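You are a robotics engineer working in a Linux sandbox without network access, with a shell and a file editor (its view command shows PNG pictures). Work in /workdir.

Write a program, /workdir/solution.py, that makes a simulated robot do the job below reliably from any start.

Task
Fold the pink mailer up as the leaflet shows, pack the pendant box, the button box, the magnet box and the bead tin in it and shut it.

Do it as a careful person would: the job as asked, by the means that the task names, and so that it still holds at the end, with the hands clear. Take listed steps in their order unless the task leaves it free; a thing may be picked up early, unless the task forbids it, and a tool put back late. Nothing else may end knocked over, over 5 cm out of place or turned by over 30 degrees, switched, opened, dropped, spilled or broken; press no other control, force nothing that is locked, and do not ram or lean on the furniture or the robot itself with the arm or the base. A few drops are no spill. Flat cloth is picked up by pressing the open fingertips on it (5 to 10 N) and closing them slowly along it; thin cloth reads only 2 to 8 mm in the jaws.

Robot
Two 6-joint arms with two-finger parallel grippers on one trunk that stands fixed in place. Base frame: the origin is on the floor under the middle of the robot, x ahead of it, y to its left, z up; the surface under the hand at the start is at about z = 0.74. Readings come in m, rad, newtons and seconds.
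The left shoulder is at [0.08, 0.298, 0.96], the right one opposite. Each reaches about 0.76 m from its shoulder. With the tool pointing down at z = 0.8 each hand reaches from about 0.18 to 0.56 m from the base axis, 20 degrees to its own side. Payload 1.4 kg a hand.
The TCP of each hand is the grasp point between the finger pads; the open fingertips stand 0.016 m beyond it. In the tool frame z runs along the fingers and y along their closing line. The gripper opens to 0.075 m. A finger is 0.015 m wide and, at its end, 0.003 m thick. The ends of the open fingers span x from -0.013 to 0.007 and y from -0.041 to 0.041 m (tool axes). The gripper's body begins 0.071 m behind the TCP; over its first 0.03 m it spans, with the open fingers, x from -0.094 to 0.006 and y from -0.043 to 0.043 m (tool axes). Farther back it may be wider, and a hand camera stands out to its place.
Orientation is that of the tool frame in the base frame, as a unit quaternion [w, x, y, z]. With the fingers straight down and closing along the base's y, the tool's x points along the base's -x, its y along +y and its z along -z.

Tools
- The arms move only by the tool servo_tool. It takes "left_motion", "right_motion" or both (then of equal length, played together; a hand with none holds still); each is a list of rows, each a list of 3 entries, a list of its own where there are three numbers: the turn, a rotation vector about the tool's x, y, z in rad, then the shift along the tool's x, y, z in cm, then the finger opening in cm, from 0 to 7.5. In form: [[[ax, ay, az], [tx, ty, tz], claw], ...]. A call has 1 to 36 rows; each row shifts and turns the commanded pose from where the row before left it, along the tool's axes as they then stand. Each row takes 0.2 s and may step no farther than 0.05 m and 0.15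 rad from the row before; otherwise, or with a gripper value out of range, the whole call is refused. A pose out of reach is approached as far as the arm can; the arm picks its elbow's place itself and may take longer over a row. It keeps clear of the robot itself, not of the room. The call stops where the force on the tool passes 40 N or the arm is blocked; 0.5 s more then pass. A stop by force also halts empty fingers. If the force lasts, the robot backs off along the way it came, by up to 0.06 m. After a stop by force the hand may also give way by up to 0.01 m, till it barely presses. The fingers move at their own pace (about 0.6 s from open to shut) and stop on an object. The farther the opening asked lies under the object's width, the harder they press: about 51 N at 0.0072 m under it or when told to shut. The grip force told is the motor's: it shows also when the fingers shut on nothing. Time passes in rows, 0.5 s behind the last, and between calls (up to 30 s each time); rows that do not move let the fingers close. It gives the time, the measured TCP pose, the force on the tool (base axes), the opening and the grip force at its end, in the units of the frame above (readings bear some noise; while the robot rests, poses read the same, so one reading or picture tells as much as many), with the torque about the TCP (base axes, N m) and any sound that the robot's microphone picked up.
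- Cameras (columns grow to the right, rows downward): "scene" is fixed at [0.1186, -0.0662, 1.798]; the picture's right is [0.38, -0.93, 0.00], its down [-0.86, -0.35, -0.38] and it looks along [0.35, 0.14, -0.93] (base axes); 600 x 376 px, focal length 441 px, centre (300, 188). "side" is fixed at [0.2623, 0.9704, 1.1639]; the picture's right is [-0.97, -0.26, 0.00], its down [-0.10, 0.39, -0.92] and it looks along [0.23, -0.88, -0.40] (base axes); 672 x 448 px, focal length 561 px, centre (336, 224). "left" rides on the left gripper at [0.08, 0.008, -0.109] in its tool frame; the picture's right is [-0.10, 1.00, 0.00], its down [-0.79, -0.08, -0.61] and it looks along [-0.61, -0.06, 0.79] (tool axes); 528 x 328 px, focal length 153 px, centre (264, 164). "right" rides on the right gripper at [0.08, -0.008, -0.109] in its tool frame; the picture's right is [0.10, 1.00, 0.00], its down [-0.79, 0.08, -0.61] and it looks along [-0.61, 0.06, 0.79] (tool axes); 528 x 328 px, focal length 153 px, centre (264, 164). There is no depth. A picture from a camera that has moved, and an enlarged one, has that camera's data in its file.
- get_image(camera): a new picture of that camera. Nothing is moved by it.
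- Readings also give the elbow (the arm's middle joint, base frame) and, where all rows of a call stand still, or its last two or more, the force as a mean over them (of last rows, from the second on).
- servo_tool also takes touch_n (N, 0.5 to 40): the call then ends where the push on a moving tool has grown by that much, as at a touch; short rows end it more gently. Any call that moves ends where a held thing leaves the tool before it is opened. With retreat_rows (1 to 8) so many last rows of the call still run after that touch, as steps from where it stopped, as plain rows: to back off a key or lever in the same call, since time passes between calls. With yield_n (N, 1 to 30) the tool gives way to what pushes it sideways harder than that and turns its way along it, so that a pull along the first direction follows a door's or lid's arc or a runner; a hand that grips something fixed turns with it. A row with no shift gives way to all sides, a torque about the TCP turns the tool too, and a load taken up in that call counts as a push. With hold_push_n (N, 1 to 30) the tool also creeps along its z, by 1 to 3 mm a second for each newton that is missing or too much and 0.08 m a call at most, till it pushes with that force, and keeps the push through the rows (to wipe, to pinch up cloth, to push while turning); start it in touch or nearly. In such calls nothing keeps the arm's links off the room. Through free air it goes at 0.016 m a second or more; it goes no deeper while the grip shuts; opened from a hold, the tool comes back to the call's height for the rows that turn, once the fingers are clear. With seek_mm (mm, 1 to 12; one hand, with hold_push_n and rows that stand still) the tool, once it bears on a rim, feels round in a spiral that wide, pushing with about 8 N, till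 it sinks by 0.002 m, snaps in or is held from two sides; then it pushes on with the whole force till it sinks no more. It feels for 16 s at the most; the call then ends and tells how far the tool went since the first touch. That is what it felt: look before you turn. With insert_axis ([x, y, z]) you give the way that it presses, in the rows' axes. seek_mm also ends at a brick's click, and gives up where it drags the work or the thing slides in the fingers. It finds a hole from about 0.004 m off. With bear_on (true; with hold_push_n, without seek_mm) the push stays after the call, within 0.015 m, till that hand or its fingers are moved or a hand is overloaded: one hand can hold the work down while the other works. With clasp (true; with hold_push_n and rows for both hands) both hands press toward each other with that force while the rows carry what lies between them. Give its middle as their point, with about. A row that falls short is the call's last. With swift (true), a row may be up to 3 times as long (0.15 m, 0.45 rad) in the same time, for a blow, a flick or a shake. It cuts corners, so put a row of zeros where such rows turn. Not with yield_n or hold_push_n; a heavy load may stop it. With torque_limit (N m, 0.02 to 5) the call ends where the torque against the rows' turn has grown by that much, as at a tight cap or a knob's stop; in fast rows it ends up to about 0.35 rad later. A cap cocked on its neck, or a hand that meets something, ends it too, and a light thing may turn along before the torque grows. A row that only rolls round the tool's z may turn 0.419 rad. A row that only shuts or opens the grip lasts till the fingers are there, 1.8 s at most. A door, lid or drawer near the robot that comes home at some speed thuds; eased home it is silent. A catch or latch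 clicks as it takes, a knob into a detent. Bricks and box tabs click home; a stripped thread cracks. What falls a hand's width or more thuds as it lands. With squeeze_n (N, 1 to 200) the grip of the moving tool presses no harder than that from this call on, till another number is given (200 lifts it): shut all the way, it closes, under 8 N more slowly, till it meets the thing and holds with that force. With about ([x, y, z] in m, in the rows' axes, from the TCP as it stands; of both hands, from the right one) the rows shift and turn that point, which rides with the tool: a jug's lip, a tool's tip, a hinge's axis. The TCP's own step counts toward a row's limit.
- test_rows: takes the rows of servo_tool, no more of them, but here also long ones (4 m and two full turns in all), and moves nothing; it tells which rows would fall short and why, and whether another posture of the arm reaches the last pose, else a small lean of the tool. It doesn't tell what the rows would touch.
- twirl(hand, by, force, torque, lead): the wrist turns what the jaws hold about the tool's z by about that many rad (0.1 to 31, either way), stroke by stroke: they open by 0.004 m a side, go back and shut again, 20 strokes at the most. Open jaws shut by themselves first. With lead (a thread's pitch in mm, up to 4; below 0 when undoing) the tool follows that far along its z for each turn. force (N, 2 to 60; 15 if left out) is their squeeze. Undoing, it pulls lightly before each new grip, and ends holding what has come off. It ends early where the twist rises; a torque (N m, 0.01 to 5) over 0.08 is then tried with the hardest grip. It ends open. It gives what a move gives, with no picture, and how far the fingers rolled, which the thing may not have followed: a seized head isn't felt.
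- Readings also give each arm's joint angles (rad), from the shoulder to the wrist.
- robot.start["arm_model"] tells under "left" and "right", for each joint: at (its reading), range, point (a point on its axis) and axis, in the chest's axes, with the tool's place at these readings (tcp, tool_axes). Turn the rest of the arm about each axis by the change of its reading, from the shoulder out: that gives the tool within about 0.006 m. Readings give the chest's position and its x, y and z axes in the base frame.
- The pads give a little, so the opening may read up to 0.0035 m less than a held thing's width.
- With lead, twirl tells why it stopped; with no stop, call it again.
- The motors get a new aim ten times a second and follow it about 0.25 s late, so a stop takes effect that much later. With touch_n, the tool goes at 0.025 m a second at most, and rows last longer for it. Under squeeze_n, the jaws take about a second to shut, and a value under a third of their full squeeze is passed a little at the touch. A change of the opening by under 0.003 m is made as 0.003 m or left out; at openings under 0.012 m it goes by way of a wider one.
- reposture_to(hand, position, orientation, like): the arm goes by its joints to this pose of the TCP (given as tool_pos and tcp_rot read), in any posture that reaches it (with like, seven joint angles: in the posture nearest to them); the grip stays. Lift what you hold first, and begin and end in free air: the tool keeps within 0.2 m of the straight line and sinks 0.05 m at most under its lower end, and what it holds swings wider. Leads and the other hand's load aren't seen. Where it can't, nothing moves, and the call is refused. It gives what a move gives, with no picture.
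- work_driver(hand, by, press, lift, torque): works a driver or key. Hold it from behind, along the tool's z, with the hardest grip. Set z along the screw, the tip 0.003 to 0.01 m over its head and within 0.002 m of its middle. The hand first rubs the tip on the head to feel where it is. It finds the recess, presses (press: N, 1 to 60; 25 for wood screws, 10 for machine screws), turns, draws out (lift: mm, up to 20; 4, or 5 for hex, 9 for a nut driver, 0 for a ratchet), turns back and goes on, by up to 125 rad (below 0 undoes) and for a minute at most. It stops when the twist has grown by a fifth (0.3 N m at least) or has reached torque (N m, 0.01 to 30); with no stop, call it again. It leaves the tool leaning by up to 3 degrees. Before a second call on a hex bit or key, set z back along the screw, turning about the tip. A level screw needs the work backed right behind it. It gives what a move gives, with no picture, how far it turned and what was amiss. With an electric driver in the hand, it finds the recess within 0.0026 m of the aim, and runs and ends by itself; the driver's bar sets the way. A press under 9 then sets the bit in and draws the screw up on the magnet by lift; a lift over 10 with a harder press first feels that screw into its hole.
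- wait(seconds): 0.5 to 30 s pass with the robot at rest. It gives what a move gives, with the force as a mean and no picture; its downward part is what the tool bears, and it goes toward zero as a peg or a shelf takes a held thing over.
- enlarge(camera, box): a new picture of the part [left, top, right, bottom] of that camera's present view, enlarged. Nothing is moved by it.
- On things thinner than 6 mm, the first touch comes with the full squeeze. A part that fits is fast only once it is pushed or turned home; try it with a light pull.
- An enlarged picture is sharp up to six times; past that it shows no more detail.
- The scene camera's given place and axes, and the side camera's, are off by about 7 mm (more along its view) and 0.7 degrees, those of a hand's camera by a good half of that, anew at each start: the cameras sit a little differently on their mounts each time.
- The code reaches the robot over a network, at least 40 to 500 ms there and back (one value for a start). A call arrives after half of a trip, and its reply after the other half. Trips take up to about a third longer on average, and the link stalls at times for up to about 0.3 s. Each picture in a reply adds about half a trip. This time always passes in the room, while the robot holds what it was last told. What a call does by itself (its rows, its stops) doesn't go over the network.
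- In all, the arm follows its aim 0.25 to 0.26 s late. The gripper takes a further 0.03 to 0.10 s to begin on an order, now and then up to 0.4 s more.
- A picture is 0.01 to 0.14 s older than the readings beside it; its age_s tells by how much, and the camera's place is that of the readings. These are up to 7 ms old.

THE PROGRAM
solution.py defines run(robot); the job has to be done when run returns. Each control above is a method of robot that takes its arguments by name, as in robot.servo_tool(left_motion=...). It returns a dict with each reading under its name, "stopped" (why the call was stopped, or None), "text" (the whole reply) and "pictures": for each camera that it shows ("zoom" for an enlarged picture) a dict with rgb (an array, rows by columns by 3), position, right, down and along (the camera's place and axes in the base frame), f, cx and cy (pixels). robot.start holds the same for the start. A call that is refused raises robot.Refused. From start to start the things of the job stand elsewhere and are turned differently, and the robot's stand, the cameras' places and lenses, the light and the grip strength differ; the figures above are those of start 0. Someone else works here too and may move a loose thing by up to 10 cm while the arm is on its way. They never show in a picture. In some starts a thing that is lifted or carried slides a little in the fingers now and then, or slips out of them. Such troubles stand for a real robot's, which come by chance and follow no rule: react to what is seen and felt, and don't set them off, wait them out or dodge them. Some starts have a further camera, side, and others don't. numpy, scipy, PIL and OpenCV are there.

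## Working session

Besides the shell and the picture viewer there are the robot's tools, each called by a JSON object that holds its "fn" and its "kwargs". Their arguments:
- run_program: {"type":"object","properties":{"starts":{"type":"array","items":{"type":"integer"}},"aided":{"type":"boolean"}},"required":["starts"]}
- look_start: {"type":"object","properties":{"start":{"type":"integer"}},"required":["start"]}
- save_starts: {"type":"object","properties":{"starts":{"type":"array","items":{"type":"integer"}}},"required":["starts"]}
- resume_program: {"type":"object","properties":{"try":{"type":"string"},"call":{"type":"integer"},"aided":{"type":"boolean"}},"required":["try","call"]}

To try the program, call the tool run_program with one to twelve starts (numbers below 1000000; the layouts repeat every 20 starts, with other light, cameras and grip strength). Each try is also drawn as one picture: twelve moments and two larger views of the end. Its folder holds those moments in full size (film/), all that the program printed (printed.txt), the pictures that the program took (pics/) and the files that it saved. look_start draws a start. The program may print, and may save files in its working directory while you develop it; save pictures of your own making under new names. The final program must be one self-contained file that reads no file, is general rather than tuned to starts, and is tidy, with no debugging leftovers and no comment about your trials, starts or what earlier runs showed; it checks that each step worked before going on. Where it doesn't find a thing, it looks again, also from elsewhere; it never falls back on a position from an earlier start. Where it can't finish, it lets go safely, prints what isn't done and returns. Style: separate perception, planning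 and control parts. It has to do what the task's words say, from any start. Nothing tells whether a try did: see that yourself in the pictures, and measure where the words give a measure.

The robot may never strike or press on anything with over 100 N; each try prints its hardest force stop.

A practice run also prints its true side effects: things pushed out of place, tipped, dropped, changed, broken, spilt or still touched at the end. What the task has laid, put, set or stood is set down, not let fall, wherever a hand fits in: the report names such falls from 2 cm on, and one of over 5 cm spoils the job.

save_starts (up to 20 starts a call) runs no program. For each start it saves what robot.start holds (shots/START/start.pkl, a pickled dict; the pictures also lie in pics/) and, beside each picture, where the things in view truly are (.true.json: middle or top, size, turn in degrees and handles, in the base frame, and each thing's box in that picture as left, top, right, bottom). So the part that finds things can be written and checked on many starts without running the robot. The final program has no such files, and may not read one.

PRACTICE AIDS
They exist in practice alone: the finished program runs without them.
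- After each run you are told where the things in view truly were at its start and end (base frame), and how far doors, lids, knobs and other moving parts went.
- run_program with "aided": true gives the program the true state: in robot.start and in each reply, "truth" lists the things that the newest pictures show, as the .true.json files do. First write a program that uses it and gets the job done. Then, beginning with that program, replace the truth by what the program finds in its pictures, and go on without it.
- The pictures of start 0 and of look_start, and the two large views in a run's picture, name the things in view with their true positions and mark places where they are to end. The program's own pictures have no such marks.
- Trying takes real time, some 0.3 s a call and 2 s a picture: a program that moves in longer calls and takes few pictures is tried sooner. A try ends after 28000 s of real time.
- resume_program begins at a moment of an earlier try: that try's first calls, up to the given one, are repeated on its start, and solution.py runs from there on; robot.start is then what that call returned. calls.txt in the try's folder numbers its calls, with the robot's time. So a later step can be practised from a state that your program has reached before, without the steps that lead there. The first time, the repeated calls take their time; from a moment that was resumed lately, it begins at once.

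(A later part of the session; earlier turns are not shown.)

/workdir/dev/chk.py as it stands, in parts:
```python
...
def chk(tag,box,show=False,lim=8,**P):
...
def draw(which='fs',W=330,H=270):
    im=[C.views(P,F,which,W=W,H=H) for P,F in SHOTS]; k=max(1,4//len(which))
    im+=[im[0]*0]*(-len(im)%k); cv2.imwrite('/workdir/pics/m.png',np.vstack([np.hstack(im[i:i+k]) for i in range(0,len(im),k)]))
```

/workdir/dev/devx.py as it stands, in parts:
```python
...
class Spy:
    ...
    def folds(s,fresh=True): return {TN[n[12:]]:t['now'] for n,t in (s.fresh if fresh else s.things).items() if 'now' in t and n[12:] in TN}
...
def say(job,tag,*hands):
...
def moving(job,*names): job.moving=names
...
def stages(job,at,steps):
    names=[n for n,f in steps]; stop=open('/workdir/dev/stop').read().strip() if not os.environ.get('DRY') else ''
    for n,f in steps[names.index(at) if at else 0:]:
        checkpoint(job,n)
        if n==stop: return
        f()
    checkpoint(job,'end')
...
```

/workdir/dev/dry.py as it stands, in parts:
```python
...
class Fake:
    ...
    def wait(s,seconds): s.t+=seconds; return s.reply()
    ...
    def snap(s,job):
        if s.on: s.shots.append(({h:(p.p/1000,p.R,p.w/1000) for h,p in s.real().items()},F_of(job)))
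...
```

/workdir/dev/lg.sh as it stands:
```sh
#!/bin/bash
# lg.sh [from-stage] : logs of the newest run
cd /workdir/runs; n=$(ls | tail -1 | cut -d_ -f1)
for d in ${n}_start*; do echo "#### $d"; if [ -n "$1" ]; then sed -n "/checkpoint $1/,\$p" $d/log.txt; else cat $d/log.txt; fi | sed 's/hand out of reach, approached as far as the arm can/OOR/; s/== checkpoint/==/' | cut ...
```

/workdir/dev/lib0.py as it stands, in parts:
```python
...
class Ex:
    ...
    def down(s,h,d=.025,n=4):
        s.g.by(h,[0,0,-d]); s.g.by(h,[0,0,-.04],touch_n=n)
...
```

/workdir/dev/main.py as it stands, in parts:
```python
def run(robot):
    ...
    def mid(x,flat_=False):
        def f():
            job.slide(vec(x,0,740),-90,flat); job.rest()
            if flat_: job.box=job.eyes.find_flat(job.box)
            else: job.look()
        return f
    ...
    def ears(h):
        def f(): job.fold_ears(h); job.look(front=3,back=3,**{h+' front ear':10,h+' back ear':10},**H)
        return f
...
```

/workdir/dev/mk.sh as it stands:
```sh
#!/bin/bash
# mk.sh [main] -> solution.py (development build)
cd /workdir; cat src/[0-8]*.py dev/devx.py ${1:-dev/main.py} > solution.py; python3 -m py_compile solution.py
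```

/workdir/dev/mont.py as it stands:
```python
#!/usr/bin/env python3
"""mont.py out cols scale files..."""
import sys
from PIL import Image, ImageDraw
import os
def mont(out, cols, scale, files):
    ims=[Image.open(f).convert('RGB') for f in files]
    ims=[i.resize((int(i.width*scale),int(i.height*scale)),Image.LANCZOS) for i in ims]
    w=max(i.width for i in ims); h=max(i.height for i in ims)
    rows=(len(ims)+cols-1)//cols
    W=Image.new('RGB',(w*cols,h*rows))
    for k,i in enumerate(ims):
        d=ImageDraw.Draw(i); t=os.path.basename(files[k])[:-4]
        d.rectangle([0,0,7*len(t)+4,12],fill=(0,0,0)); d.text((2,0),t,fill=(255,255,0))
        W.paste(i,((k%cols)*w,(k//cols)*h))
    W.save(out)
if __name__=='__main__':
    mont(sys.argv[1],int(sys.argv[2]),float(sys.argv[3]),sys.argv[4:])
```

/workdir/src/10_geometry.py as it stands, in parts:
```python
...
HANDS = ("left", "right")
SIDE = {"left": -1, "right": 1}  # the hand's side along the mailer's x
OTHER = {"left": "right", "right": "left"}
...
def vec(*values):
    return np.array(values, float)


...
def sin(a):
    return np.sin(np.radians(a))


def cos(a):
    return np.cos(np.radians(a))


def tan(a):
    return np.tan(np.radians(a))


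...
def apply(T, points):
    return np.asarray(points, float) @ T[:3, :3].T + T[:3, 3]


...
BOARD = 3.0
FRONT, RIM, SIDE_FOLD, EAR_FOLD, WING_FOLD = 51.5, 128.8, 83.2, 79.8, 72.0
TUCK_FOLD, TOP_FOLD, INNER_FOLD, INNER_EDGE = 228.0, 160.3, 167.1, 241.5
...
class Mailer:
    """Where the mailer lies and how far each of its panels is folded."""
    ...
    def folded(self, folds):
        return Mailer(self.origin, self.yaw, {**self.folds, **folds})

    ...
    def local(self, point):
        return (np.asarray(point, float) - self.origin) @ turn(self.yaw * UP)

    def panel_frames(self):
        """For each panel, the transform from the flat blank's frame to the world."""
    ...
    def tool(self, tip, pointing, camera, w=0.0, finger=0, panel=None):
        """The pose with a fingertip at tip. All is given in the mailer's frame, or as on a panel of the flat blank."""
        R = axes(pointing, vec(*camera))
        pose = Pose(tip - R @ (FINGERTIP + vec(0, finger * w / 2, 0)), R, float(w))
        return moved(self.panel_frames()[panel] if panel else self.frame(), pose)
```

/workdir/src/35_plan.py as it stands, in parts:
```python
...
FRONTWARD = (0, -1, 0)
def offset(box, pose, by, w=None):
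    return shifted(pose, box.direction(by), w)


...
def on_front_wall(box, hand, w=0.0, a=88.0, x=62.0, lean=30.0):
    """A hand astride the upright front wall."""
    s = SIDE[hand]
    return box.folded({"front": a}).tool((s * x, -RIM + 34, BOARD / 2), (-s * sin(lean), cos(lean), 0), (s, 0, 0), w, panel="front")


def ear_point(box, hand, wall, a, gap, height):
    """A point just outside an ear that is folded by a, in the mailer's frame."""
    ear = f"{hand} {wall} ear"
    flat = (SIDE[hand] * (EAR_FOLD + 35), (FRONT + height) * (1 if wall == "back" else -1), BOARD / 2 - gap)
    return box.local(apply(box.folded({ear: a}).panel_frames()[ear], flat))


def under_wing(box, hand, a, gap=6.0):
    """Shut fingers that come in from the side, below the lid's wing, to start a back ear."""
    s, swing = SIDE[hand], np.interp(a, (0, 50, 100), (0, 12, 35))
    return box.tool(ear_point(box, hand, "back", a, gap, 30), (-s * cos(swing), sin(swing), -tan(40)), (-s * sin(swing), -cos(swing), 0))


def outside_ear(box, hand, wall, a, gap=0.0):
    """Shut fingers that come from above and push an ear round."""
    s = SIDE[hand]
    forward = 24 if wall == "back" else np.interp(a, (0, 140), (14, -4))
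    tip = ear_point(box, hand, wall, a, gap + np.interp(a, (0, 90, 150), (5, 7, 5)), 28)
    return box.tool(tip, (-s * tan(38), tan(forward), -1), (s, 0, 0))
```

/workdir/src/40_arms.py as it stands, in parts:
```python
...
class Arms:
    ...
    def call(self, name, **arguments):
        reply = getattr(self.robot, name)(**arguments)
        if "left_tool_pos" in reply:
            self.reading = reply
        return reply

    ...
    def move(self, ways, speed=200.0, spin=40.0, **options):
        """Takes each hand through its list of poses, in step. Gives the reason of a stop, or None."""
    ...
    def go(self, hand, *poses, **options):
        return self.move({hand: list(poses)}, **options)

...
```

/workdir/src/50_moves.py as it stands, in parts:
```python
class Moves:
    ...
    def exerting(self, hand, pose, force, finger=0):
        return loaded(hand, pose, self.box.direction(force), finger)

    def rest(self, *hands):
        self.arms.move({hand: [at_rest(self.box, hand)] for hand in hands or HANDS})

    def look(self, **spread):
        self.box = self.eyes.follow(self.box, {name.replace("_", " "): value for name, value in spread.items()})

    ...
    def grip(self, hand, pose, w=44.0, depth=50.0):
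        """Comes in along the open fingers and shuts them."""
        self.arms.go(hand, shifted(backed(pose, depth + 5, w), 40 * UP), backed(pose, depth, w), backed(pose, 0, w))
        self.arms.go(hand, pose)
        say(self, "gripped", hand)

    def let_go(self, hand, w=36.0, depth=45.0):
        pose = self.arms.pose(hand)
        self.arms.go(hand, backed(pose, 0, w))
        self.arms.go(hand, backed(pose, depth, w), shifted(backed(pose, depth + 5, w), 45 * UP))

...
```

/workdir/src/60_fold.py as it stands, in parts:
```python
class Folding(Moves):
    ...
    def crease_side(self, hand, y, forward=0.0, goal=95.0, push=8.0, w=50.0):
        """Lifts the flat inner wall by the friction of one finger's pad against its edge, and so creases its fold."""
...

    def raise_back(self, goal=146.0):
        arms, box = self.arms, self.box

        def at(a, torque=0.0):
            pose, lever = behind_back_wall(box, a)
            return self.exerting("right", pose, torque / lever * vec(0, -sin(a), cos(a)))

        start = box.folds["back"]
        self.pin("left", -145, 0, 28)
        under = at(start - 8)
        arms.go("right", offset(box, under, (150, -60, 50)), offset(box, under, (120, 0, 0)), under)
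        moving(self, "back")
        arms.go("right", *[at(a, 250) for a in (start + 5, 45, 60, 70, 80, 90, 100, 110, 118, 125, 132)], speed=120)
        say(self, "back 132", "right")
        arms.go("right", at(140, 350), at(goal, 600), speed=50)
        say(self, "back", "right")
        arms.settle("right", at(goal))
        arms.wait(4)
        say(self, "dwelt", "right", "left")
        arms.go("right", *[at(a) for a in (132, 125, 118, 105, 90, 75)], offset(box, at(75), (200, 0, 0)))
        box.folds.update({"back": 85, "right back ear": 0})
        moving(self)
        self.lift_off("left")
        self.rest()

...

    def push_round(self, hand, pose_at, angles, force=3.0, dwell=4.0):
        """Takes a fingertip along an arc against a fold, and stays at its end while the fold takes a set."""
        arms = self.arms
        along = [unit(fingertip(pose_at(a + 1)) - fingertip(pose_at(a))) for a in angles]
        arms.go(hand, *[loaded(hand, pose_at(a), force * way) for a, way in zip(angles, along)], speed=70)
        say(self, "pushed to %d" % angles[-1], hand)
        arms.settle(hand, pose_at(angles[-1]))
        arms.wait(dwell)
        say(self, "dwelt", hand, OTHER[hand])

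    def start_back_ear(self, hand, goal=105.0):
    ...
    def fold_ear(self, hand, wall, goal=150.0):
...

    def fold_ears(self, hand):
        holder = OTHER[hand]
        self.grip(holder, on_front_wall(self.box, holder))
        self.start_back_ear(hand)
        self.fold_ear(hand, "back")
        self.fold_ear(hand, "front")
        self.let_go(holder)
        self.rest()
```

```bash
cd /workdir
python3 - <<'E'
s=open('src/35_plan.py').read()
s=s.replace('ear_point(box, hand, "back", a, gap, 30), (-s * cos(swing), sin(swing), -tan(40))','ear_point(box, hand, "back", a, gap, 14), (-s * cos(swing), sin(swing), -tan(45))')
s=s.replace("(5, 7, 5)), 28)","(5, 7, 5)), 18)")
s+='''

def against_inner(box, hand, outer, fold, w=0.0):
    """A finger on the outside of the inner wall, with the outer wall raised and the two folds above it bent by fold in all.

    With w None the other finger lies on the outer wall."""
    s, top = SIDE[hand], np.interp(fold, (0, 100, 180), (0, 30, 90))
    along = outer + fold
    lean = np.interp(along, (60, 150, 200, 270), (38, 26, 22, 0))
    gap = np.interp(along, (30, 62, 150, 200, 250), (15, 5, 5, 2.5, 0))
    bent = box.folded({hand + " outer": outer, hand + " top": top, hand + " inner": fold - top})
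    tip = box.local(apply(bent.panel_frames()[hand + " inner"], (s * (INNER_FOLD + 54), -6, -gap)))
    if w is None:
        w = (SIDE_FOLD + 2.5 - s * tip[0]) / cos(lean)
    return box.tool(tip, (-s * tan(lean), tan(np.interp(outer, (0, 70), (10, 26))), -1), FRONTWARD, w, s)


def on_side_wall(box, hand, w=0.0, y=-8.0, forward=26.0):
    """A hand astride a finished side wall."""
    return box.tool((SIDE[hand] * EAR_FOLD, y, 38), (0, tan(forward), -1), FRONTWARD, w)
'''
open('src/35_plan.py','w').write(s)
E
dev/mk.sh; cat > /tmp/a.py <<'E'
import sys; sys.path[:0]=['/workdir/dev']
from chk import *
box=Mailer((445,0,740),-90,{'left top':6,'left inner':26,'back':84,'front':86})
for hand in HANDS:
  o=OTHER[hand]; hold={o:on_front_wall(box,o,a=86) if hand=='left' else on_side_wall(box,o)}
  for a,g in ((0,25),(0,6),(40,6),(70,6),(105,6)):
    chk((hand,'uw',a),box.folded({hand+' back ear':a}),**hold,**{hand:under_wing(box,hand,a,g)})
  for a,g in ((55,14),(152,0)):
    chk((hand,'be',a),box.folded({hand+' back ear':a}),**hold,**{hand:outside_ear(box,hand,'back',a,g)})
  box.folds[hand+' back ear']=88
  for a,g in ((0,18),(0,0),(90,0),(150,0)):
    chk((hand,'fe',a),box.folded({hand+' front ear':a}),**hold,**{hand:outside_ear(box,hand,'front',a,g)})
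  box.folds[hand+' front ear']=88
  for ou,f,w in ((0,32,0),(20,42,0),(50,45,0),(80,48,0),(90,60,0),(90,60,75),(90,90,None),(90,120,None),(90,150,None),(90,180,None)):
    top=np.interp(f,(0,100,180),(0,30,90)); p=against_inner(box,hand,ou,f,w)
    chk((hand,'roll',ou,f,round(p.w)),box.folded({hand+' outer':ou,hand+' top':top,hand+' inner':f-top}),show=hand=='left' and f in(32,48,90,150),**hold,**{hand:p})
  box.folds.update({hand+' outer':90,hand+' top':90,hand+' inner':90})
draw('f')
E
python3 /tmp/a.py | sed 's/|r FW:f.=-. RFE:f.=-.//; s/|l LFE.*LIW:f.=-.//'
```

```text
('left', 'uw', 0)  |l
('left', 'uw', 0)  |l LBE:f-=-2
('left', 'uw', 40)  |l LBE:f-=-1 LLW:tool=11
('left', 'uw', 70)  |l LBE:f-=0 LLW:tool=10
('left', 'uw', 105)  |l LBE:f-=1 LLW:tool=8
('left', 'be', 55)  |l LBE:f+=-0
('left', 'be', 152)  |l LBE:f+=1
('left', 'fe', 0)  |l
('left', 'fe', 0)  |l LFE:f+=-1
('left', 'fe', 90)  |l LFE:f-=-1
('left', 'fe', 150)  |l LFE:f-=0 TF:j4=11 | gap 45 f- f-
('left', 'roll', 0, 32, 0)  |l LIW:f-=-3
('left', 'roll', 20, 42, 0)  |l LIW:f-=2
('left', 'roll', 50, 45, 0)  |l LIW:f-=1
('left', 'roll', 80, 48, 0)  |l LIW:f-=2
('left', 'roll', 90, 60, 0)  |l LIW:f-=2
('left', 'roll', 90, 60, 75)  |l LIW:f-=2
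('left', 'roll', 90, 90, 65)  |l LFE:f+=2 LOW:f+=0 LIW:f-=1
('left', 'roll', 90, 120, 59)  |l LFE:f+=2 LOW:f+=0 LIW:f-=1
('left', 'roll', 90, 150, 38)  |l LFE:f+=2 LOW:f+=1 LIW:f-=0
('left', 'roll', 90, 180, 11)  |l LFE:f+=3 LBE:f+=3 LOW:f+=1 LWT:f-=0 LIW:f-=0
('right', 'uw', 0)  |r
('right', 'uw', 0)  |r RBE:f+=-2
('right', 'uw', 40)  |r RBE:f+=-0 RLW:tool=11
('right', 'uw', 70)  |r RBE:f+=-0 RLW:tool=10
('right', 'uw', 105)  |r RBE:f+=1 RLW:tool=8
('right', 'be', 55)  |r RBE:f-=-0
('right', 'be', 152)  |r RBE:f-=1
('right', 'fe', 0)  |r
('right', 'fe', 0)  |r RFE:f-=-1
('right', 'fe', 90)  |r RFE:f+=-1
('right', 'fe', 150)  |r RFE:f+=-0 TF:j4=11
('right', 'roll', 0, 32, 0)  |r RIW:f+=-3
('right', 'roll', 20, 42, 0)  |r RIW:f+=2
('right', 'roll', 50, 45, 0)  |r RIW:f+=2
('right', 'roll', 80, 48, 0)  |r RIW:f+=2
('right', 'roll', 90, 60, 0)  |r RIW:f+=2
('right', 'roll', 90, 60, 75)  |r RIW:f+=2
('right', 'roll', 90, 90, 65)  |r RFE:f-=1 ROW:f-=0 RIW:f+=2
('right', 'roll', 90, 120, 59)  |r RFE:f-=2 ROW:f-=1 RIW:f+=1
('right', 'roll', 90, 150, 38)  |r RFE:f-=2 ROW:f-=1 RIW:f+=0 | gap 39 j4 j4
('right', 'roll', 90, 180, 11)  |r RFE:f-=3 RBE:f-=3 ROW:f-=1 RWT:f+=0 RIW:f+=0 | gap 19 j4 j4
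```

```bash
cd /workdir; cat > /tmp/a.py <<'E'
import sys; sys.path[:0]=['/workdir/dev']
from chk import *
box=Mailer((445,0,740),-90,{'left top':90,'left inner':90,'left outer':90,'back':84,'front':86,'right outer':90,'right top':90,'right inner':90})
for fw,y in ((26,-8),(38,0),(48,10),(15,-25)): chk((fw,y),box,left=on_side_wall(box,'left',0,y,fw),right=against_inner(box,'right',90,180,None))
E
python3 /tmp/a.py | sed 's/ [LR][A-Z][A-Z]:f.=[-0-9]*//g'
python3 - <<'E'
s=open('src/60_fold.py').read()
s=s.replace("force=3.0, dwell=4.0","force=2.0, dwell=4.0")
s=s[:s.index('    def fold_ears')]+'''    def hold(self, hand):
        """Takes the mailer by a finished side wall, or else by the front wall."""
        box = self.box
        self.grip(hand, on_side_wall(box, hand) if box.folds[hand + " inner"] > 80 else on_front_wall(box, hand))

    def fold_ears(self, hand):
        self.hold(OTHER[hand])
        self.start_back_ear(hand)
        self.fold_ear(hand, "back")
        self.fold_ear(hand, "front")
        self.let_go(OTHER[hand])
        self.rest()

    def roll_side(self, hand):
        """Raises the outer wall, turns the inner one over the ears, and squeezes the two together."""
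        arms, box, s = self.arms, self.box, SIDE[hand]
        crease = box.folds[hand + " top"] + box.folds[hand + " inner"]

        def at(outer, fold, w=0.0):
            force = 1.5 * vec(-s * sin(outer + fold), 0, cos(outer + fold)) * (fold < 100)
            return self.exerting(hand, against_inner(box, hand, outer, fold, w), force, s)

        self.hold(OTHER[hand])
        ready = offset(box, against_inner(box, hand, 0, crease), (s * 16, 0, -3))
        arms.go(hand, offset(box, ready, (s * 10, 0, 110)), offset(box, ready, (s * 10, 0, 20)), ready)
        moving(self, hand + " outer")
        for leg in ([at(0, crease), at(5, crease + 8)] + [at(outer, crease + 12) for outer in (15, 30, 45)],
                    [at(60, crease + 14), at(75, crease + 16), at(88, 55), at(90, 62)],
                    [at(90, 62, w) for w in (15, 30, 45, 60, 75)] + [at(90, 75, 72), at(90, 90, None)],
                    [at(90, fold, None) for fold in (105, 120, 135)],
                    [at(90, fold, None) for fold in (150, 160, 170, 180)]):
            arms.go(hand, *leg, speed=70)
            say(self, "roll", (hand, s), OTHER[hand])
        snap(self, (0, 0, 50), 350, "scene")
        arms.go(hand, on_side_wall(box, hand, 0, -6))
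        say(self, "squeezed", hand)
        box.folds.update({hand + " outer": 90, hand + " top": 90, hand + " inner": 90})
        self.let_go(hand)
        say(self, "let go", hand)
        moving(self)
        self.let_go(OTHER[hand])
        self.rest()
'''
open('src/60_fold.py','w').write(s)
s=open('dev/main.py').read()
s=s[:s.index('    stages(')]+'''    def side(h):
        def f(): job.roll_side(h); job.look(front=3,back=3,**{h+' outer':5})
        return f
    def rcrease(): job.hold('left'); job.crease_side('right',-25,10); job.let_go('left'); job.rest(); job.look(right_inner=10,right_top=2,right_outer=3)
    stages(job,at,[('cal',cal),('place',mid(335,True)),('crease',crease),('back',backear),('back2',back),('front',frontear),('front2',front),('lears',ears('left')),('lside',side('left')),('rears',ears('right')),('rcrease',rcrease),('rside',side('right'))])
'''
s=s.replace("h+' back ear':10},**H)","h+' back ear':10},**(H if h=='left' else {}))")
open('dev/main.py','w').write(s)
E
dev/mk.sh; python3 dev/dry.py 335 0 -90 lears,lside,rears,rcrease,rside
```

```text
(26, -8) |l |r | gap 19 j4 j4
(38, 0) |l |r | gap 33 j4 j4
(48, 10) |l |r
(15, -25) |l TF:j4=10 |r | gap 27 j4 j4
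{'left': array([0., 0., 0., 0., 0., 0., 0., 0., 0.]), 'right': array([0., 0., 0., 0., 0., 0., 0., 0., 0.])}
== lears t162
  !grip:851 r FW -6 f+@1/1; r RFE -5 f+@1/1
  !push_round:1009 l LLW 4 tool@9/9
  !fold_ear:1032 l LBE -0 f+@18/18
  !fold_ear:1036 l LFE 4 tool@2/8
  !push_round:1009 l FW 3 f-@11/11
  !push_round:1011 l TF 4 j4@1/1
== lside t209
  !grip:851 r FW -6 f+@1/1; r RFE -5 f+@1/1
  !roll_side:1071 l LFE 2 f+@2/3
  !roll_side:1071 l LBE 4 f+@4/4
  !roll_side:1074 l LFE -2 f+@1/1
== rears t236
  !grip:851 l LFE -2 f+@1/1; l LOW -5 f+@1/1; l LIW -5 f-@1/1
  !push_round:1009 r RLW 4 tool@9/9
  !fold_ear:1032 r RBE -0 f-@18/18
  !fold_ear:1036 r RFE 4 tool@2/8
  !push_round:1009 r FW 3 f+@11/11
  !push_round:1011 r TF 4 j4@1/1
== rcrease t284
  !grip:851 l LFE -2 f+@1/1; l LOW -5 f+@1/1; l LIW -5 f-@1/1
== rside t307
  !grip:851 l LFE -2 f+@1/1; l LOW -5 f+@1/1; l LIW -5 f-@1/1
  !roll_side:1071 r RFE 2 f-@2/3
  !roll_side:1071 r RBE 4 f-@4/4
  !roll_side:1074 r RFE -2 f-@1/1
  !let_go:857 gap 14 j4 j4@4/4
time 335
```

```bash
cd /workdir; python3 - <<'E'
s=open('src/60_fold.py').read()
s=s.replace('on_side_wall(box, hand) if box','on_side_wall(box, hand, 0, 12, 46) if box')
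s=s.replace('''        self.let_go(hand)
        say(self, "let go", hand)
        moving(self)
        self.let_go(OTHER[hand])
        self.rest()''','''        self.let_go(OTHER[hand])
        self.rest(OTHER[hand])
        self.let_go(hand)
        say(self, "let go", hand)
        moving(self)
        self.rest(hand)''').replace("def raise_back(self, goal=146.0)","def raise_back(self, goal=144.0)")
open('src/60_fold.py','w').write(s)
E
dev/mk.sh; python3 dev/dry.py 335 0 -90 rside
```

```text
{'left': array([0., 0., 0., 0., 0., 0., 0., 0., 0.]), 'right': array([0., 0., 0., 0., 0., 0., 0., 0., 0.])}
== rside t309
  !grip:851 l LFE -2 f+@1/1; l LBE -2 f+@1/1; l LOW -5 f+@1/1; l LIW -5 f-@1/1
  !roll_side:1071 r RFE 2 f-@2/3
  !roll_side:1071 r RBE 4 f-@4/4
  !roll_side:1074 r RFE -2 f-@1/1
time 340
```

{"fn": "resume_program", "kwargs": {"try": "033_start16", "call": 112, "aided": true}}

```text
start 16: the program ran to its end; ended at 407 s after 100 calls; force stops 0; side effects: none; picture: runs/034_start16/film.png
truly, at the start (base frame, m): pink mailer middle [0.384, 0.004, 0.741], turned -94.0 degrees; pendant box middle [0.564, 0.199, 0.748], turned 64.0 degrees; pink mailer inside top [0.388, 0.003, 0.743], turned -94.0 degrees; button box middle [0.535, 0.317, 0.748], turned 130.0 degrees; magnet box middle [0.49, -0.245, 0.748], turned 169.0 degrees; bead tin middle [0.35, -0.351, 0.748], turned 58.0 degrees; pink mailer left inner wall middle [0.396, 0.208, 0.741], turned to 0.0 degrees (shut 90.0, open 0.0); pink mailer left wall top middle [0.394, 0.167, 0.741], turned to 0.0 degrees (shut 90.0, open 0.0); pink mailer right inner wall middle [0.371, -0.201, 0.741], turned to 0.0 degrees (shut 90.0, open 0.0); pink mailer left front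 ear middle [0.302, 0.112, 0.741], turned to -0.0 degrees (shut 90.0, open 0.0); pink mailer left outer wall middle [0.391, 0.125, 0.741], turned to -0.0 degrees (shut 90.0, open 0.0); pink mailer right wall top middle [0.374, -0.16, 0.741], turned to 0.0 degrees (shut 90.0, open 0.0)
truly, at the end (base frame, m): pink mailer middle [0.434, 0.028, 0.741], turned -84.0 degrees; pendant box middle [0.564, 0.199, 0.748], turned 64.0 degrees; pink mailer inside top [0.438, 0.029, 0.743], turned -84.0 degrees; button box middle [0.535, 0.317, 0.748], turned 130.0 degrees; magnet box middle [0.506, -0.248, 0.748], turned 166.0 degrees; bead tin middle [0.35, -0.351, 0.748], turned 58.0 degrees; pink mailer left inner wall middle [0.415, 0.223, 0.77], turned to 30.2 degrees (shut 90.0, open 0.0); pink mailer left lid wing middle [0.501, 0.136, 0.865], turned to 0.9 degrees (shut 90.0, open 0.0); pink mailer left wall top middle [0.418, 0.191, 0.746], turned to 5.6 degrees (shut 90.0, open 0.0); pink mailer right inner wall middle [0.454, -0.176, 0.742], turned to 0.4 degrees (shut 90.0, open 0.0); pink mailer left back ear middle [0.464, 0.121, 0.782], turned to 64.7 degrees (shut 90.0, open 0.0); pink mailer left outer wall middle [0.422, 0.149, 0.744], turned to 3.0 degrees (shut 90.0, open 0.0); pink mailer right front ear middle [0.388, -0.08, 0.778], turned to -2.8 degrees (shut 90.0, open 0.0); pink mailer left front ear middle [0.394, 0.103, 0.781], turned to 92.9 degrees (shut 90.0, open 0.0); pink mailer right wall top middle [0.45, -0.135, 0.742], turned to 0.5 degrees (shut 90.0, open 0.0); pink mailer right lid wing middle [0.517, -0.064, 0.865], turned to 7.4 degrees (shut 90.0, open 0.0)
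truly, parts that move: pink mailer left inner wall turns from 90 (shut) to 0 (open) degrees: 0 at the start, 0 to 34.1 on the way, 30.2 at the end; pink mailer left wall top turns from 90 (shut) to 0 (open) degrees: 0 at the start, 0 to 6.7 on the way, 5.6 at the end; pink mailer right inner wall turns from 90 (shut) to 0 (open) degrees: 0 at the start, 0 to 3 on the way, 0.4 at the end; pink mailer left front ear turns from 90 (shut) to 0 (open) degrees: -0 at the start, -13.7 to 161 on the way, 92.9 at the end; pink mailer left outer wall turns from 90 (shut) to 0 (open) degrees: -0 at the start, -2.5 to 3 on the way, 3 at the end; pink mailer right wall top turns from 90 (shut) to 0 (open) degrees: 0 at the start, 0 to 3.4 on the way, 0.5 at the end; pink mailer right outer wall turns from 90 (shut) to 0 (open) degrees: 0.1 at the start, -0.6 to 4.7 on the way, -0 at the end; pink mailer right front ear turns from 90 (shut) to 0 (open) degrees: 0 at the start, -15.3 to 43.8 on the way, -2.8 at the end
```

```bash
cd /workdir; dev/lg.sh
```

```text
#### 034_start16
resumed at lears 112
== lears call 112 t202
114 t206 gripped |r 61,-53,45 lag 1,0,-1 F 0,1,1 w2 | RFE=-2 FW=88 BW=82
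116 t213 pushed to 105 |l -77,18,20 lag 4,0,2 F -2,2,-1 | LBE=94 LFE=-0
117 t216 dwelt |l -77,17,21 lag 4,0,1 F -1,1,-2 |r 61,-53,45 lag 1,0,-1 F 0,0,2 w2 | BW=81
120 t225 pushed to 150 |l -51,38,27 lag 3,0,1 F -2,-3,1 |box 1,-1,1 -1 t0 | LBE=144 BW=67
122 t231 dwelt |l -51,31,22 lag 2,1,1 F 0,0,1 |r 61,-53,45 lag 1,0,0 F 0,1,2 w2 |box 1,-1,1 -1 t0 | LBE=138
125 t238 pushed to 150 |l -53,-33,21 lag 3,-7,0 F -2,-1,0 |box 3,4,2 -1 t0 | LFE=161 LBE=79
126 t243 dwelt |l -53,-33,22 lag 3,-6,0 F -1,1,0 |r 62,-51,45 lag 0,-2,-1 F 1,0,2 w2 |box 3,3,2 -1 t0 | 
   see 133 (444,-1,-90.8) sc 0.61 miss [-0.3  0.3] -0.2 FW=84/84 BW=82/68 LFE=92/93 LBE=82/79 LT=17/6 LI=10/26 RBE=0/-4
== lside call 133 t250
135 t257 gripped |r 60,-54,44 lag 2,1,1 F 0,-1,2 w2 |box -1,-3,2 -0 t0 | LFE=93
137 t264 roll |l -153,-5,116 lag 3,-2,1 F -1,2,0 |r 60,-54,44 lag 2,1,1 F 0,0,2 w2 |box -1,-3,2 -0 t0 | LI=30
138 t267 roll |l -38,-7,116 lag 2,-1,-2 F 0,0,1 |r 61,-54,44 lag 1,1,1 F 0,1,2 w2 |box -1,-3,2 -0 t0 | LID=0
139 t269 roll |l -30,-8,88 lag 1,-1,-1 F 0,-2,1 w65 |r 61,-54,44 lag 1,1,1 F -1,1,2 w2 |box -1,-3,2 -0 t0 | 
140 t271 roll |l -37,-4,48 lag -1,-2,-2 F -2,-2,0 w50 |r 61,-54,44 lag 1,1,1 F -1,0,2 w2 |box -1,-3,2 -0 t0 | 
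141 t273 roll |l -75,-4,28 lag 0,-2,-3 F -1,-1,0 w11 |r 61,-54,44 lag 1,1,1 F -1,0,2 w2 |box -1,-3,2 -0 t0 | LFE=91
143 t275 squeezed |l -85,-6,36 lag 5,0,2 F 1,0,-5 |box -10,-5,5 -0 t2 | RO=2
148 t283 let go |l -83,-27,127 lag 0,-1,0 F 1,1,0 w36 |box -7,-4,1 +1 t0 | FW=83 BW=70
   see 152 (440,6,-90.0) sc 0.45 miss [-0.5  0.7] -0.0 FW=84/83 BW=81/70 LO=90/3 LT=90/6 LI=90/30 RBE=0/-4
== rears call 152 t286
154 t292 gripped |l -82,12,38 lag 3,0,0 F -1,0,1 | LFE=86 LO=3
156 t299 pushed to 105 |r 81,34,23 lag -9,-15,1 F 7,5,-1 |box -6,-8,4 -6 t2 | RBE=32 LBE=66 RO=0 BW=92 RW=14
159 t304 dwelt |r 80,22,21 lag -15,-23,2 F 10,5,-1 |l -89,10,36 lag 10,2,2 F -5,-1,7 |box -8,-14,2 -8 t1 | RBE=38 LFE=84 RW=22
162 t313 pushed to 150 |r 51,44,31 lag -3,-4,-2 F 2,-1,1 |box -26,8,2 +11 t0 | RBE=99 LFE=104 LO=1 FW=88 RW=7
165 t320 dwelt |r 51,32,22 lag 0,0,0 F 1,0,1 |l -86,10,36 lag 7,2,2 F -1,-1,0 |box -24,10,2 +11 t1 | RBE=50 BW=83
168 t328 pushed to 150 |r 51,-39,22 lag -1,0,0 F 0,0,0 |box -33,19,2 +17 t1 | LFE=111 RFE=3 FW=86 BW=80
171 t335 dwelt |r 52,-32,22 lag 1,1,0 F 1,0,1 |l -86,11,37 lag 6,1,1 F -1,0,0 |box -32,20,2 +18 t1 | 
   see 178 (437,11,-91.6) sc 0.08 miss [-27.1  21.5] 19.6 FW=85/84 BW=80/80 LBE=82/65 LO=90/2 LT=90/6 LI=90/30 RFE=88/3 RBE=93/50 RW=0/7
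== rcrease call 178 t342
180 t349 gripped |l -80,16,39 lag 0,-4,-1 F 0,0,1 |box -23,18,2 +19 t1 | LFE=108 LO=3 FW=84
182 t353 table 1.0 |r 255,-27,1 lag 0,-3,-5 F 1,1,14 w50 |box -23,18,3 +19 t1 | 
183 t355 edge 225.9 |r 226,-27,3 lag -3,2,-1 F -1,1,0 w50 |box -23,18,3 +19 t1 | 
184 t358 lift 30 |r 197,-26,43 lag 0,1,1 F 1,2,-2 w50 |box -23,18,3 +19 t1 | 
186 t363 creased |r 139,-27,77 lag 2,1,0 F 1,0,-1 w50 |box -23,17,2 +18 t1 | 
   see 193 (433,11,-92.8) sc 0.07 miss [-22.8  20.4] 18.7 LBE=82/65 LO=90/3 LT=90/6 LI=90/30 RFE=88/3 RBE=93/50 RW=0/7 RT=7/0 RI=33/0
== rside call 193 t370
195 t377 gripped |l -81,14,40 lag 1,-2,-2 F 0,0,0 |box -19,12,3 +14 t1 | LFE=105
197 t384 roll |r 138,-9,118 lag 0,2,0 F 0,0,0 |l -81,13,39 lag 2,-1,-1 F 0,-1,0 |box -19,11,2 +13 t0 | 
198 t387 roll |r 35,-10,115 lag 2,2,0 F 1,-3,0 |l -81,13,39 lag 1,-1,-1 F 0,0,2 |box -19,11,2 +13 t0 | 
199 t389 roll |r 29,-11,87 lag 0,2,0 F 1,-1,1 w65 |l -81,13,39 lag 2,-1,-1 F 0,0,0 |box -18,10,2 +12 t0 | RFE=-0
200 t391 roll |r 36,-7,49 lag 1,0,-3 F 1,-2,0 w50 |l -82,13,39 lag 2,-1,-1 F 0,0,0 |box -17,8,1 +10 t0 | RFE=-5 LFE=102 BW=79
201 t392 roll |r 73,-5,27 lag 2,-1,-2 F 1,0,0 w11 |l -82,13,39 lag 2,-1,-1 F 0,-1,0 |box -15,6,1 +9 t0 | 
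203 t394 squeezed |r 79,-7,38 lag 1,1,0 F 0,1,0 |box -15,6,1 +9 t0 | RFE=-3
208 t403 let go |r 80,-32,127 lag -1,2,1 F 1,-2,0 w36 |box -15,6,1 +9 t0 | 
   see 212 (441,17,-84.7) sc 0.43 miss [-8.3 -0.2] 0.6 FW=84/84 BW=79/78 LBE=82/65 LO=90/3 LT=90/6 LI=90/30 RFE=88/-3 RBE=93/50 RW=0/7 RO=97/-0 RT=90/0 RI=90/0
== end call 212 t405
```

```bash
cd /workdir; cat > /tmp/x.py <<'E'
s=open('dev/main.py').read()
s=s[:s.index('    stages(')]+'''    def test():
        self=job; hand='left'; arms, box, s = self.arms, self.box, SIDE[hand]; crease=32
        def at(outer, fold, w=0.0):
            force = 1.5 * vec(-s * sin(outer + fold), 0, cos(outer + fold)) * (fold < 100)
            return self.exerting(hand, against_inner(box, hand, outer, fold, w), force, s)
        self.hold(OTHER[hand])
        ready = offset(box, against_inner(box, hand, 0, crease), (s * 16, 0, -3))
        arms.go(hand, offset(box, ready, (s * 10, 0, 110)), offset(box, ready, (s * 10, 0, 20)), ready)
        for o,f in ((0,32),(3,38),(7,42),(12,44),(18,44),(26,44),(35,44)):
            arms.go(hand,at(o,f),speed=70); arms.call('get_image',camera='left'); say(self,'roll %d %d'%(o,f),hand)
            if o in (0,7,18,26): snap(self,(-150,0,40),260)
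    stages(job,at,[('lside',test)])
'''
open('dev/x3.py','w').write(s)
E
python3 /tmp/x.py; dev/mk.sh dev/x3.py
```

```text
(no output)
```

{"fn": "resume_program", "kwargs": {"try": "034_start16", "call": 133, "aided": true}}

```text
start 16: the program ran to its end; ended at 274 s after 21 calls; force stops 0; side effects: order box front is still touched; picture: runs/035_start16/film.png
truly, at the start (base frame, m): pink mailer middle [0.384, 0.004, 0.741], turned -94.0 degrees; pendant box middle [0.564, 0.199, 0.748], turned 64.0 degrees; pink mailer inside top [0.388, 0.003, 0.743], turned -94.0 degrees; button box middle [0.535, 0.317, 0.748], turned 130.0 degrees; magnet box middle [0.49, -0.245, 0.748], turned 169.0 degrees; bead tin middle [0.35, -0.351, 0.748], turned 58.0 degrees; pink mailer left inner wall middle [0.396, 0.208, 0.741], turned to 0.0 degrees (shut 90.0, open 0.0); pink mailer left wall top middle [0.394, 0.167, 0.741], turned to 0.0 degrees (shut 90.0, open 0.0); pink mailer right inner wall middle [0.371, -0.201, 0.741], turned to 0.0 degrees (shut 90.0, open 0.0); pink mailer left front ear middle [0.302, 0.112, 0.741], turned to -0.0 degrees (shut 90.0, open 0.0); pink mailer left outer wall middle [0.391, 0.125, 0.741], turned to -0.0 degrees (shut 90.0, open 0.0); pink mailer right wall top middle [0.374, -0.16, 0.741], turned to 0.0 degrees (shut 90.0, open 0.0)
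truly, at the end (base frame, m): pink mailer middle [0.436, 0.003, 0.742], turned -91.0 degrees; pendant box middle [0.564, 0.199, 0.748], turned 64.0 degrees; pink mailer inside top [0.44, 0.002, 0.743], turned -91.0 degrees; button box middle [0.535, 0.317, 0.748], turned 130.0 degrees; magnet box middle [0.506, -0.248, 0.748], turned 166.0 degrees; bead tin middle [0.35, -0.351, 0.748], turned 58.0 degrees; pink mailer right front ear middle [0.38, -0.099, 0.778], turned to -1.9 degrees (shut 90.0, open 0.0); pink mailer front wall middle [0.383, 0.003, 0.78], turned to 87.8 degrees (shut 90.0, open 0.0); pink mailer right outer wall middle [0.433, -0.119, 0.742], turned to 0.1 degrees (shut 90.0, open 0.0); pink mailer left inner wall middle [0.439, 0.2, 0.765], turned to 30.7 degrees (shut 90.0, open 0.0); pink mailer left wall top middle [0.438, 0.166, 0.742], turned to 5.4 degrees (shut 90.0, open 0.0); pink mailer right wall top middle [0.433, -0.161, 0.742], turned to 1.0 degrees (shut 90.0, open 0.0); pink mailer right back ear middle [0.5, -0.101, 0.775], turned to -3.7 degrees (shut 90.0, open 0.0); pink mailer left front ear middle [0.407, 0.082, 0.78], turned to 92.7 degrees (shut 90.0, open 0.0); pink mailer left outer wall middle [0.438, 0.125, 0.742], turned to -0.1 degrees (shut 90.0, open 0.0); pink mailer left back ear middle [0.481, 0.086, 0.784], turned to 79.3 degrees (shut 90.0, open 0.0)
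truly, parts that move: pink mailer left inner wall turns from 90 (shut) to 0 (open) degrees: 0 at the start, 0 to 48.8 on the way, 30.7 at the end; pink mailer left wall top turns from 90 (shut) to 0 (open) degrees: 0 at the start, 0 to 14 on the way, 5.4 at the end; pink mailer right inner wall turns from 90 (shut) to 0 (open) degrees: 0 at the start, 0 to 1.2 on the way, 1 at the end; pink mailer left front ear turns from 90 (shut) to 0 (open) degrees: -0 at the start, -0.4 to 161 on the way, 92.7 at the end; pink mailer left outer wall turns from 90 (shut) to 0 (open) degrees: -0 at the start, -0.1 to 12.7 on the way, -0.1 at the end; pink mailer right wall top turns from 90 (shut) to 0 (open) degrees: 0 at the start, 0 to 1.1 on the way, 1 at the end; pink mailer left lid wing turns from 90 (shut) to 0 (open) degrees: 1.1 at the start, 1 to 1.1 on the way, 1 at the end; pink mailer right lid wing turns from 90 (shut) to 0 (open) degrees: 0.1 at the start, 0.1 to 0.1 on the way, 0.1 at the end
```

```bash
cd /workdir; dev/lg.sh; python3 dev/mont.py pics/m.png 4 0.55 $(ls runs/035*/pics/*zoom.png) $(ls runs/035*/pics/*left.png | tail -7 | sed -n '1p;3p;5p;6p')
```

```text
#### 035_start16
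resumed at lside 133
== lside call 133 t252
135 t257 gripped |r 60,-54,44 lag 2,1,1 F 0,1,1 w2 |box -1,-3,2 -0 t0 | LFE=93
138 t261 roll 0 32 |l -220,-6,20 lag 2,0,0 F 0,2,-1 |box -1,-3,2 -0 t0 | LI=26
141 t263 roll 3 38 |l -214,-6,35 lag 1,-1,0 F -1,2,1 |box -1,-3,2 -0 t0 | LI=31
143 t265 roll 7 42 |l -207,-5,48 lag 1,-1,1 F -1,2,-2 |box -1,-3,2 -0 t0 | LI=35 LT=9 LO=5
146 t267 roll 12 44 |l -201,-5,62 lag 3,-1,1 F -1,2,-1 |box -1,-3,2 -0 t0 | LI=38 LO=7
148 t269 roll 18 44 |l -192,-6,76 lag 3,-1,0 F -1,3,-2 |box -1,-3,2 -0 t0 | LI=43 LT=12 LO=10
151 t271 roll 26 44 |l -182,-6,90 lag 3,-1,0 F -1,0,-1 |box -1,-3,2 -0 t0 | LI=49 LT=14 LO=13
154 t274 roll 35 44 |l -166,-7,105 lag 3,0,0 F -1,1,-1 |box -1,-3,2 -0 t0 | LI=31 LT=5 LO=-0
== end call 154 t274
```

View /workdir/pics/m.png

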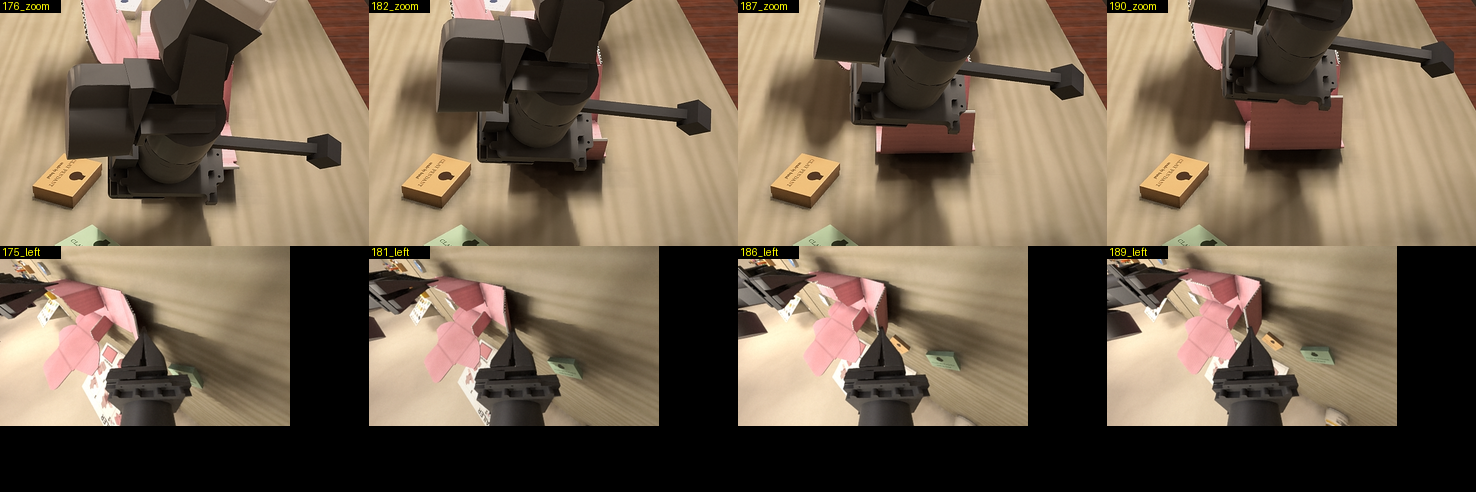

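```bash
cd /workdir
python3 - <<'E'
s=open('src/35_plan.py').read()
s=s.replace("(5, 7, 5)), 18)","(5, 7, 5)), 13 if wall == \"back\" else 18)")
i=s.index('def against_inner'); j=s.index('def on_side_wall')
s=s[:i]+'''def with_side(box, hand, outer, fold):
    """The mailer with an outer wall raised, and the two folds above it bent by fold in all."""
    top = np.interp(fold, (0, 100, 180), (0, 25, 90))
    return box.folded({hand + " outer": outer, hand + " top": top, hand + " inner": fold - top})


def on_inner(box, hand, outer, fold, w=0.0):
    """A hand astride the free edge of an inner wall."""
    s = SIDE[hand]
    return with_side(box, hand, outer, fold).tool((s * 216, -12, BOARD / 2), (-s, 0.12, 0), FRONTWARD, w, panel=hand + " inner")


def scooping(box, hand, outer):
    """An open hand with one fingertip on the outer wall. The other finger turns the inner wall over."""
    s = SIDE[hand]
    lean, forward, w = (np.interp(outer, (45, 90), values) for values in ((58, 27), (10, 26), (62, 67)))
    tip = (s * (SIDE_FOLD + 56 * cos(outer) + 3 * sin(outer)), -10, BOARD / 2 + 56 * sin(outer) - 3 * cos(outer))
    return box.tool(tip, (-s * tan(lean), tan(forward) / cos(lean), -1), FRONTWARD, w, -s)


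def squeezing(box, hand, fold):
    """One finger on the upright outer wall, the other on the inner wall as that comes down."""
    s, lean = SIDE[hand], np.interp(fold, (90, 110, 180), (25, 22, 0))
    flat = (s * (INNER_FOLD + 54), -6, -np.interp(fold, (90, 160), (2.5, 0)))
    tip = box.local(apply(with_side(box, hand, 90, fold).panel_frames()[hand + " inner"], flat))
    return box.tool(tip, (-s * tan(lean), tan(26), -1), FRONTWARD, (SIDE_FOLD + 2 - s * tip[0]) / cos(lean), s)


'''+s[j:]
open('src/35_plan.py','w').write(s)
s=open('src/60_fold.py').read()
s=s.replace('''        self.grip(hand, on_side_wall(box, hand, 0, 12, 46) if box.folds[hand + " inner"] > 80 else on_front_wall(box, hand))
''','''        self.held = on_side_wall(box, hand, 0, 12, 46) if box.folds[hand + " inner"] > 80 else on_front_wall(box, hand)
        self.grip(hand, self.held)

    def against_hold(self, hand, poses, forces, finger=0, **options):
        """Takes a hand through poses in which it exerts these forces, while the other hand bears them."""
        forces = np.broadcast_to(forces, (len(poses), 3))
        return self.arms.move({hand: [self.exerting(hand, pose, force, finger) for pose, force in zip(poses, forces)],
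                               OTHER[hand]: [self.exerting(OTHER[hand], self.held, -force) for force in forces]}, **options)
''')
s=s[:s.index('    def roll_side')]+'''    def crease_outer(self, hand, goal=82.0):
        """Turns the outer wall up by the creased inner one."""
        arms, box, s = self.arms, self.box, SIDE[hand]
        fold = box.folds[hand + " top"] + box.folds[hand + " inner"]
        self.grip(hand, on_inner(box, hand, 0, fold))
        moving(self, hand + " outer")
        angles = np.linspace(0, goal, 8)[1:]
        self.against_hold(hand, [on_inner(box, hand, a, 32) for a in angles], [1.5 * vec(-s * sin(a), 0, cos(a)) for a in angles], speed=120)
        arms.wait(3)
        say(self, "outer creased", hand, OTHER[hand])
        self.against_hold(hand, [on_inner(box, hand, a, 32) for a in (70, 58, 46)], (0, 0, 0), speed=120)
        self.let_go(hand, depth=35)
        say(self, "let go", hand)
        box.folds.update(with_side(box, hand, 43, 30).folds)
        moving(self)

    def roll_side(self, hand):
        """Raises the outer wall, turns the inner one over the ears, and squeezes the two together."""
        arms, box, s = self.arms, self.box, SIDE[hand]
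        self.hold(OTHER[hand])
        self.crease_outer(hand)
        ready = offset(box, scooping(box, hand, 42), (s * 100, 0, 0))
        arms.go(hand, offset(box, ready, (0, 0, 60)), ready)
        moving(self, hand + " outer")
        self.against_hold(hand, [scooping(box, hand, 42)], (-s * 1.5, 0, 0), -s, speed=100)
        say(self, "scoop", (hand, -s), OTHER[hand])
        self.against_hold(hand, [scooping(box, hand, a) for a in (52, 62, 72, 81, 90)], [(-s * f, 0, 0) for f in (2, 2.5, 3, 3.5, 4)], -s, speed=70)
        say(self, "scooped", (hand, -s), OTHER[hand])
        for folds in ((95, 105, 120, 135), (150, 160, 170, 180)):
            self.against_hold(hand, [squeezing(box, hand, fold) for fold in folds], (-s * 3, 0, 0), -s, speed=70)
            say(self, "roll", (hand, -s), OTHER[hand])
        snap(self, (0, 0, 50), 350, "scene")
        self.against_hold(hand, [squeezing(box, hand, 180)._replace(w=0.0)], (-s * 3, 0, 0), -s)
        say(self, "squeezed", hand)
        box.folds.update(with_side(box, hand, 90, 180).folds)
        self.let_go(OTHER[hand])
        self.rest(OTHER[hand])
        self.let_go(hand, depth=55)
        say(self, "let go", hand)
        moving(self)
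        self.rest(hand)
'''
open('src/60_fold.py','w').write(s)
E
dev/mk.sh; python3 dev/dry.py 335 0 -90 lside,rside; cat > /tmp/a.py <<'E'
import sys; sys.path[:0]=['/workdir/dev']
from chk import *
box=Mailer((445,0,740),-90,{'back':84,'front':86,'left back ear':88,'left front ear':88})
for o in (0,30,55,82): chk(('pinch',o),with_side(box,'left',o,32),left=on_inner(box,'left',o,32),right=on_front_wall(box,'right'))
for o,f in ((42,85),(62,88),(90,88)): chk(('scoop',o),with_side(box,'left',o,f),show=True,left=scooping(box,'left',o),right=on_front_wall(box,'right'))
chk('sq',with_side(box,'left',90,120),show=True,left=squeezing(box,'left',120),right=on_front_wall(box,'right'))
draw('f')
E
python3 /tmp/a.py | sed 's/|r FW:f.=-. RFE:f.=-.//'
```

```text
{'left': array([0., 0., 0., 0., 0., 0., 0., 0., 0.]), 'right': array([0., 0., 0., 0., 0., 0., 0., 0., 0.])}
== lside t209
  !grip:864 r FW -6 f+@1/1; r RFE -5 f+@1/1
  !grip:864 l LIW -2 f+@1/1
  !against_hold:1062 l TF -5 f-@14/14; l ik -8 J4@14/14
  !against_hold:1062 l LFE -2 f+@8/9
  !against_hold:1062 l LBE 1 f+@4/4
  !against_hold:1062 l LFE -7 f+@4/4
== rside t320
  !grip:864 l LFE -2 f+@1/1; l LBE -2 f+@1/1; l LOW -5 f+@1/1; l LIW -5 f-@1/1
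  !grip:864 r RIW -2 f-@1/1
  !against_hold:1062 l LFE -7 f+@12/14; l LOW -9 f+@14/14; r TF -5 f+@14/14; r ik -8 J4@14/14
  !against_hold:1062 l LIW -9 f+@6/9; r RFE -2 f-@8/9
  !against_hold:1062 r RBE 1 f-@4/4
  !against_hold:1062 r RFE -7 f-@4/4
time 361
('pinch', 0) |l LIW:f+=-2 
('pinch', 30) |l LIW:f+=-2 
('pinch', 55) |l LIW:f+=-2 
('pinch', 82) |l IK-9(J4) TF:f-=-1 LIW:f+=-2 TF:tool=2  | gap 27 j4 j4
('scoop', 42) |l LOW:f+=1 LIW:f-=-3 
('scoop', 62) |l LOW:f+=1 LIW:f-=-3 
('scoop', 90) |l LFE:f+=2 LOW:f+=1 LIW:f-=-1 
sq |l LFE:f+=2 LOW:f+=0 LIW:f-=1 
```

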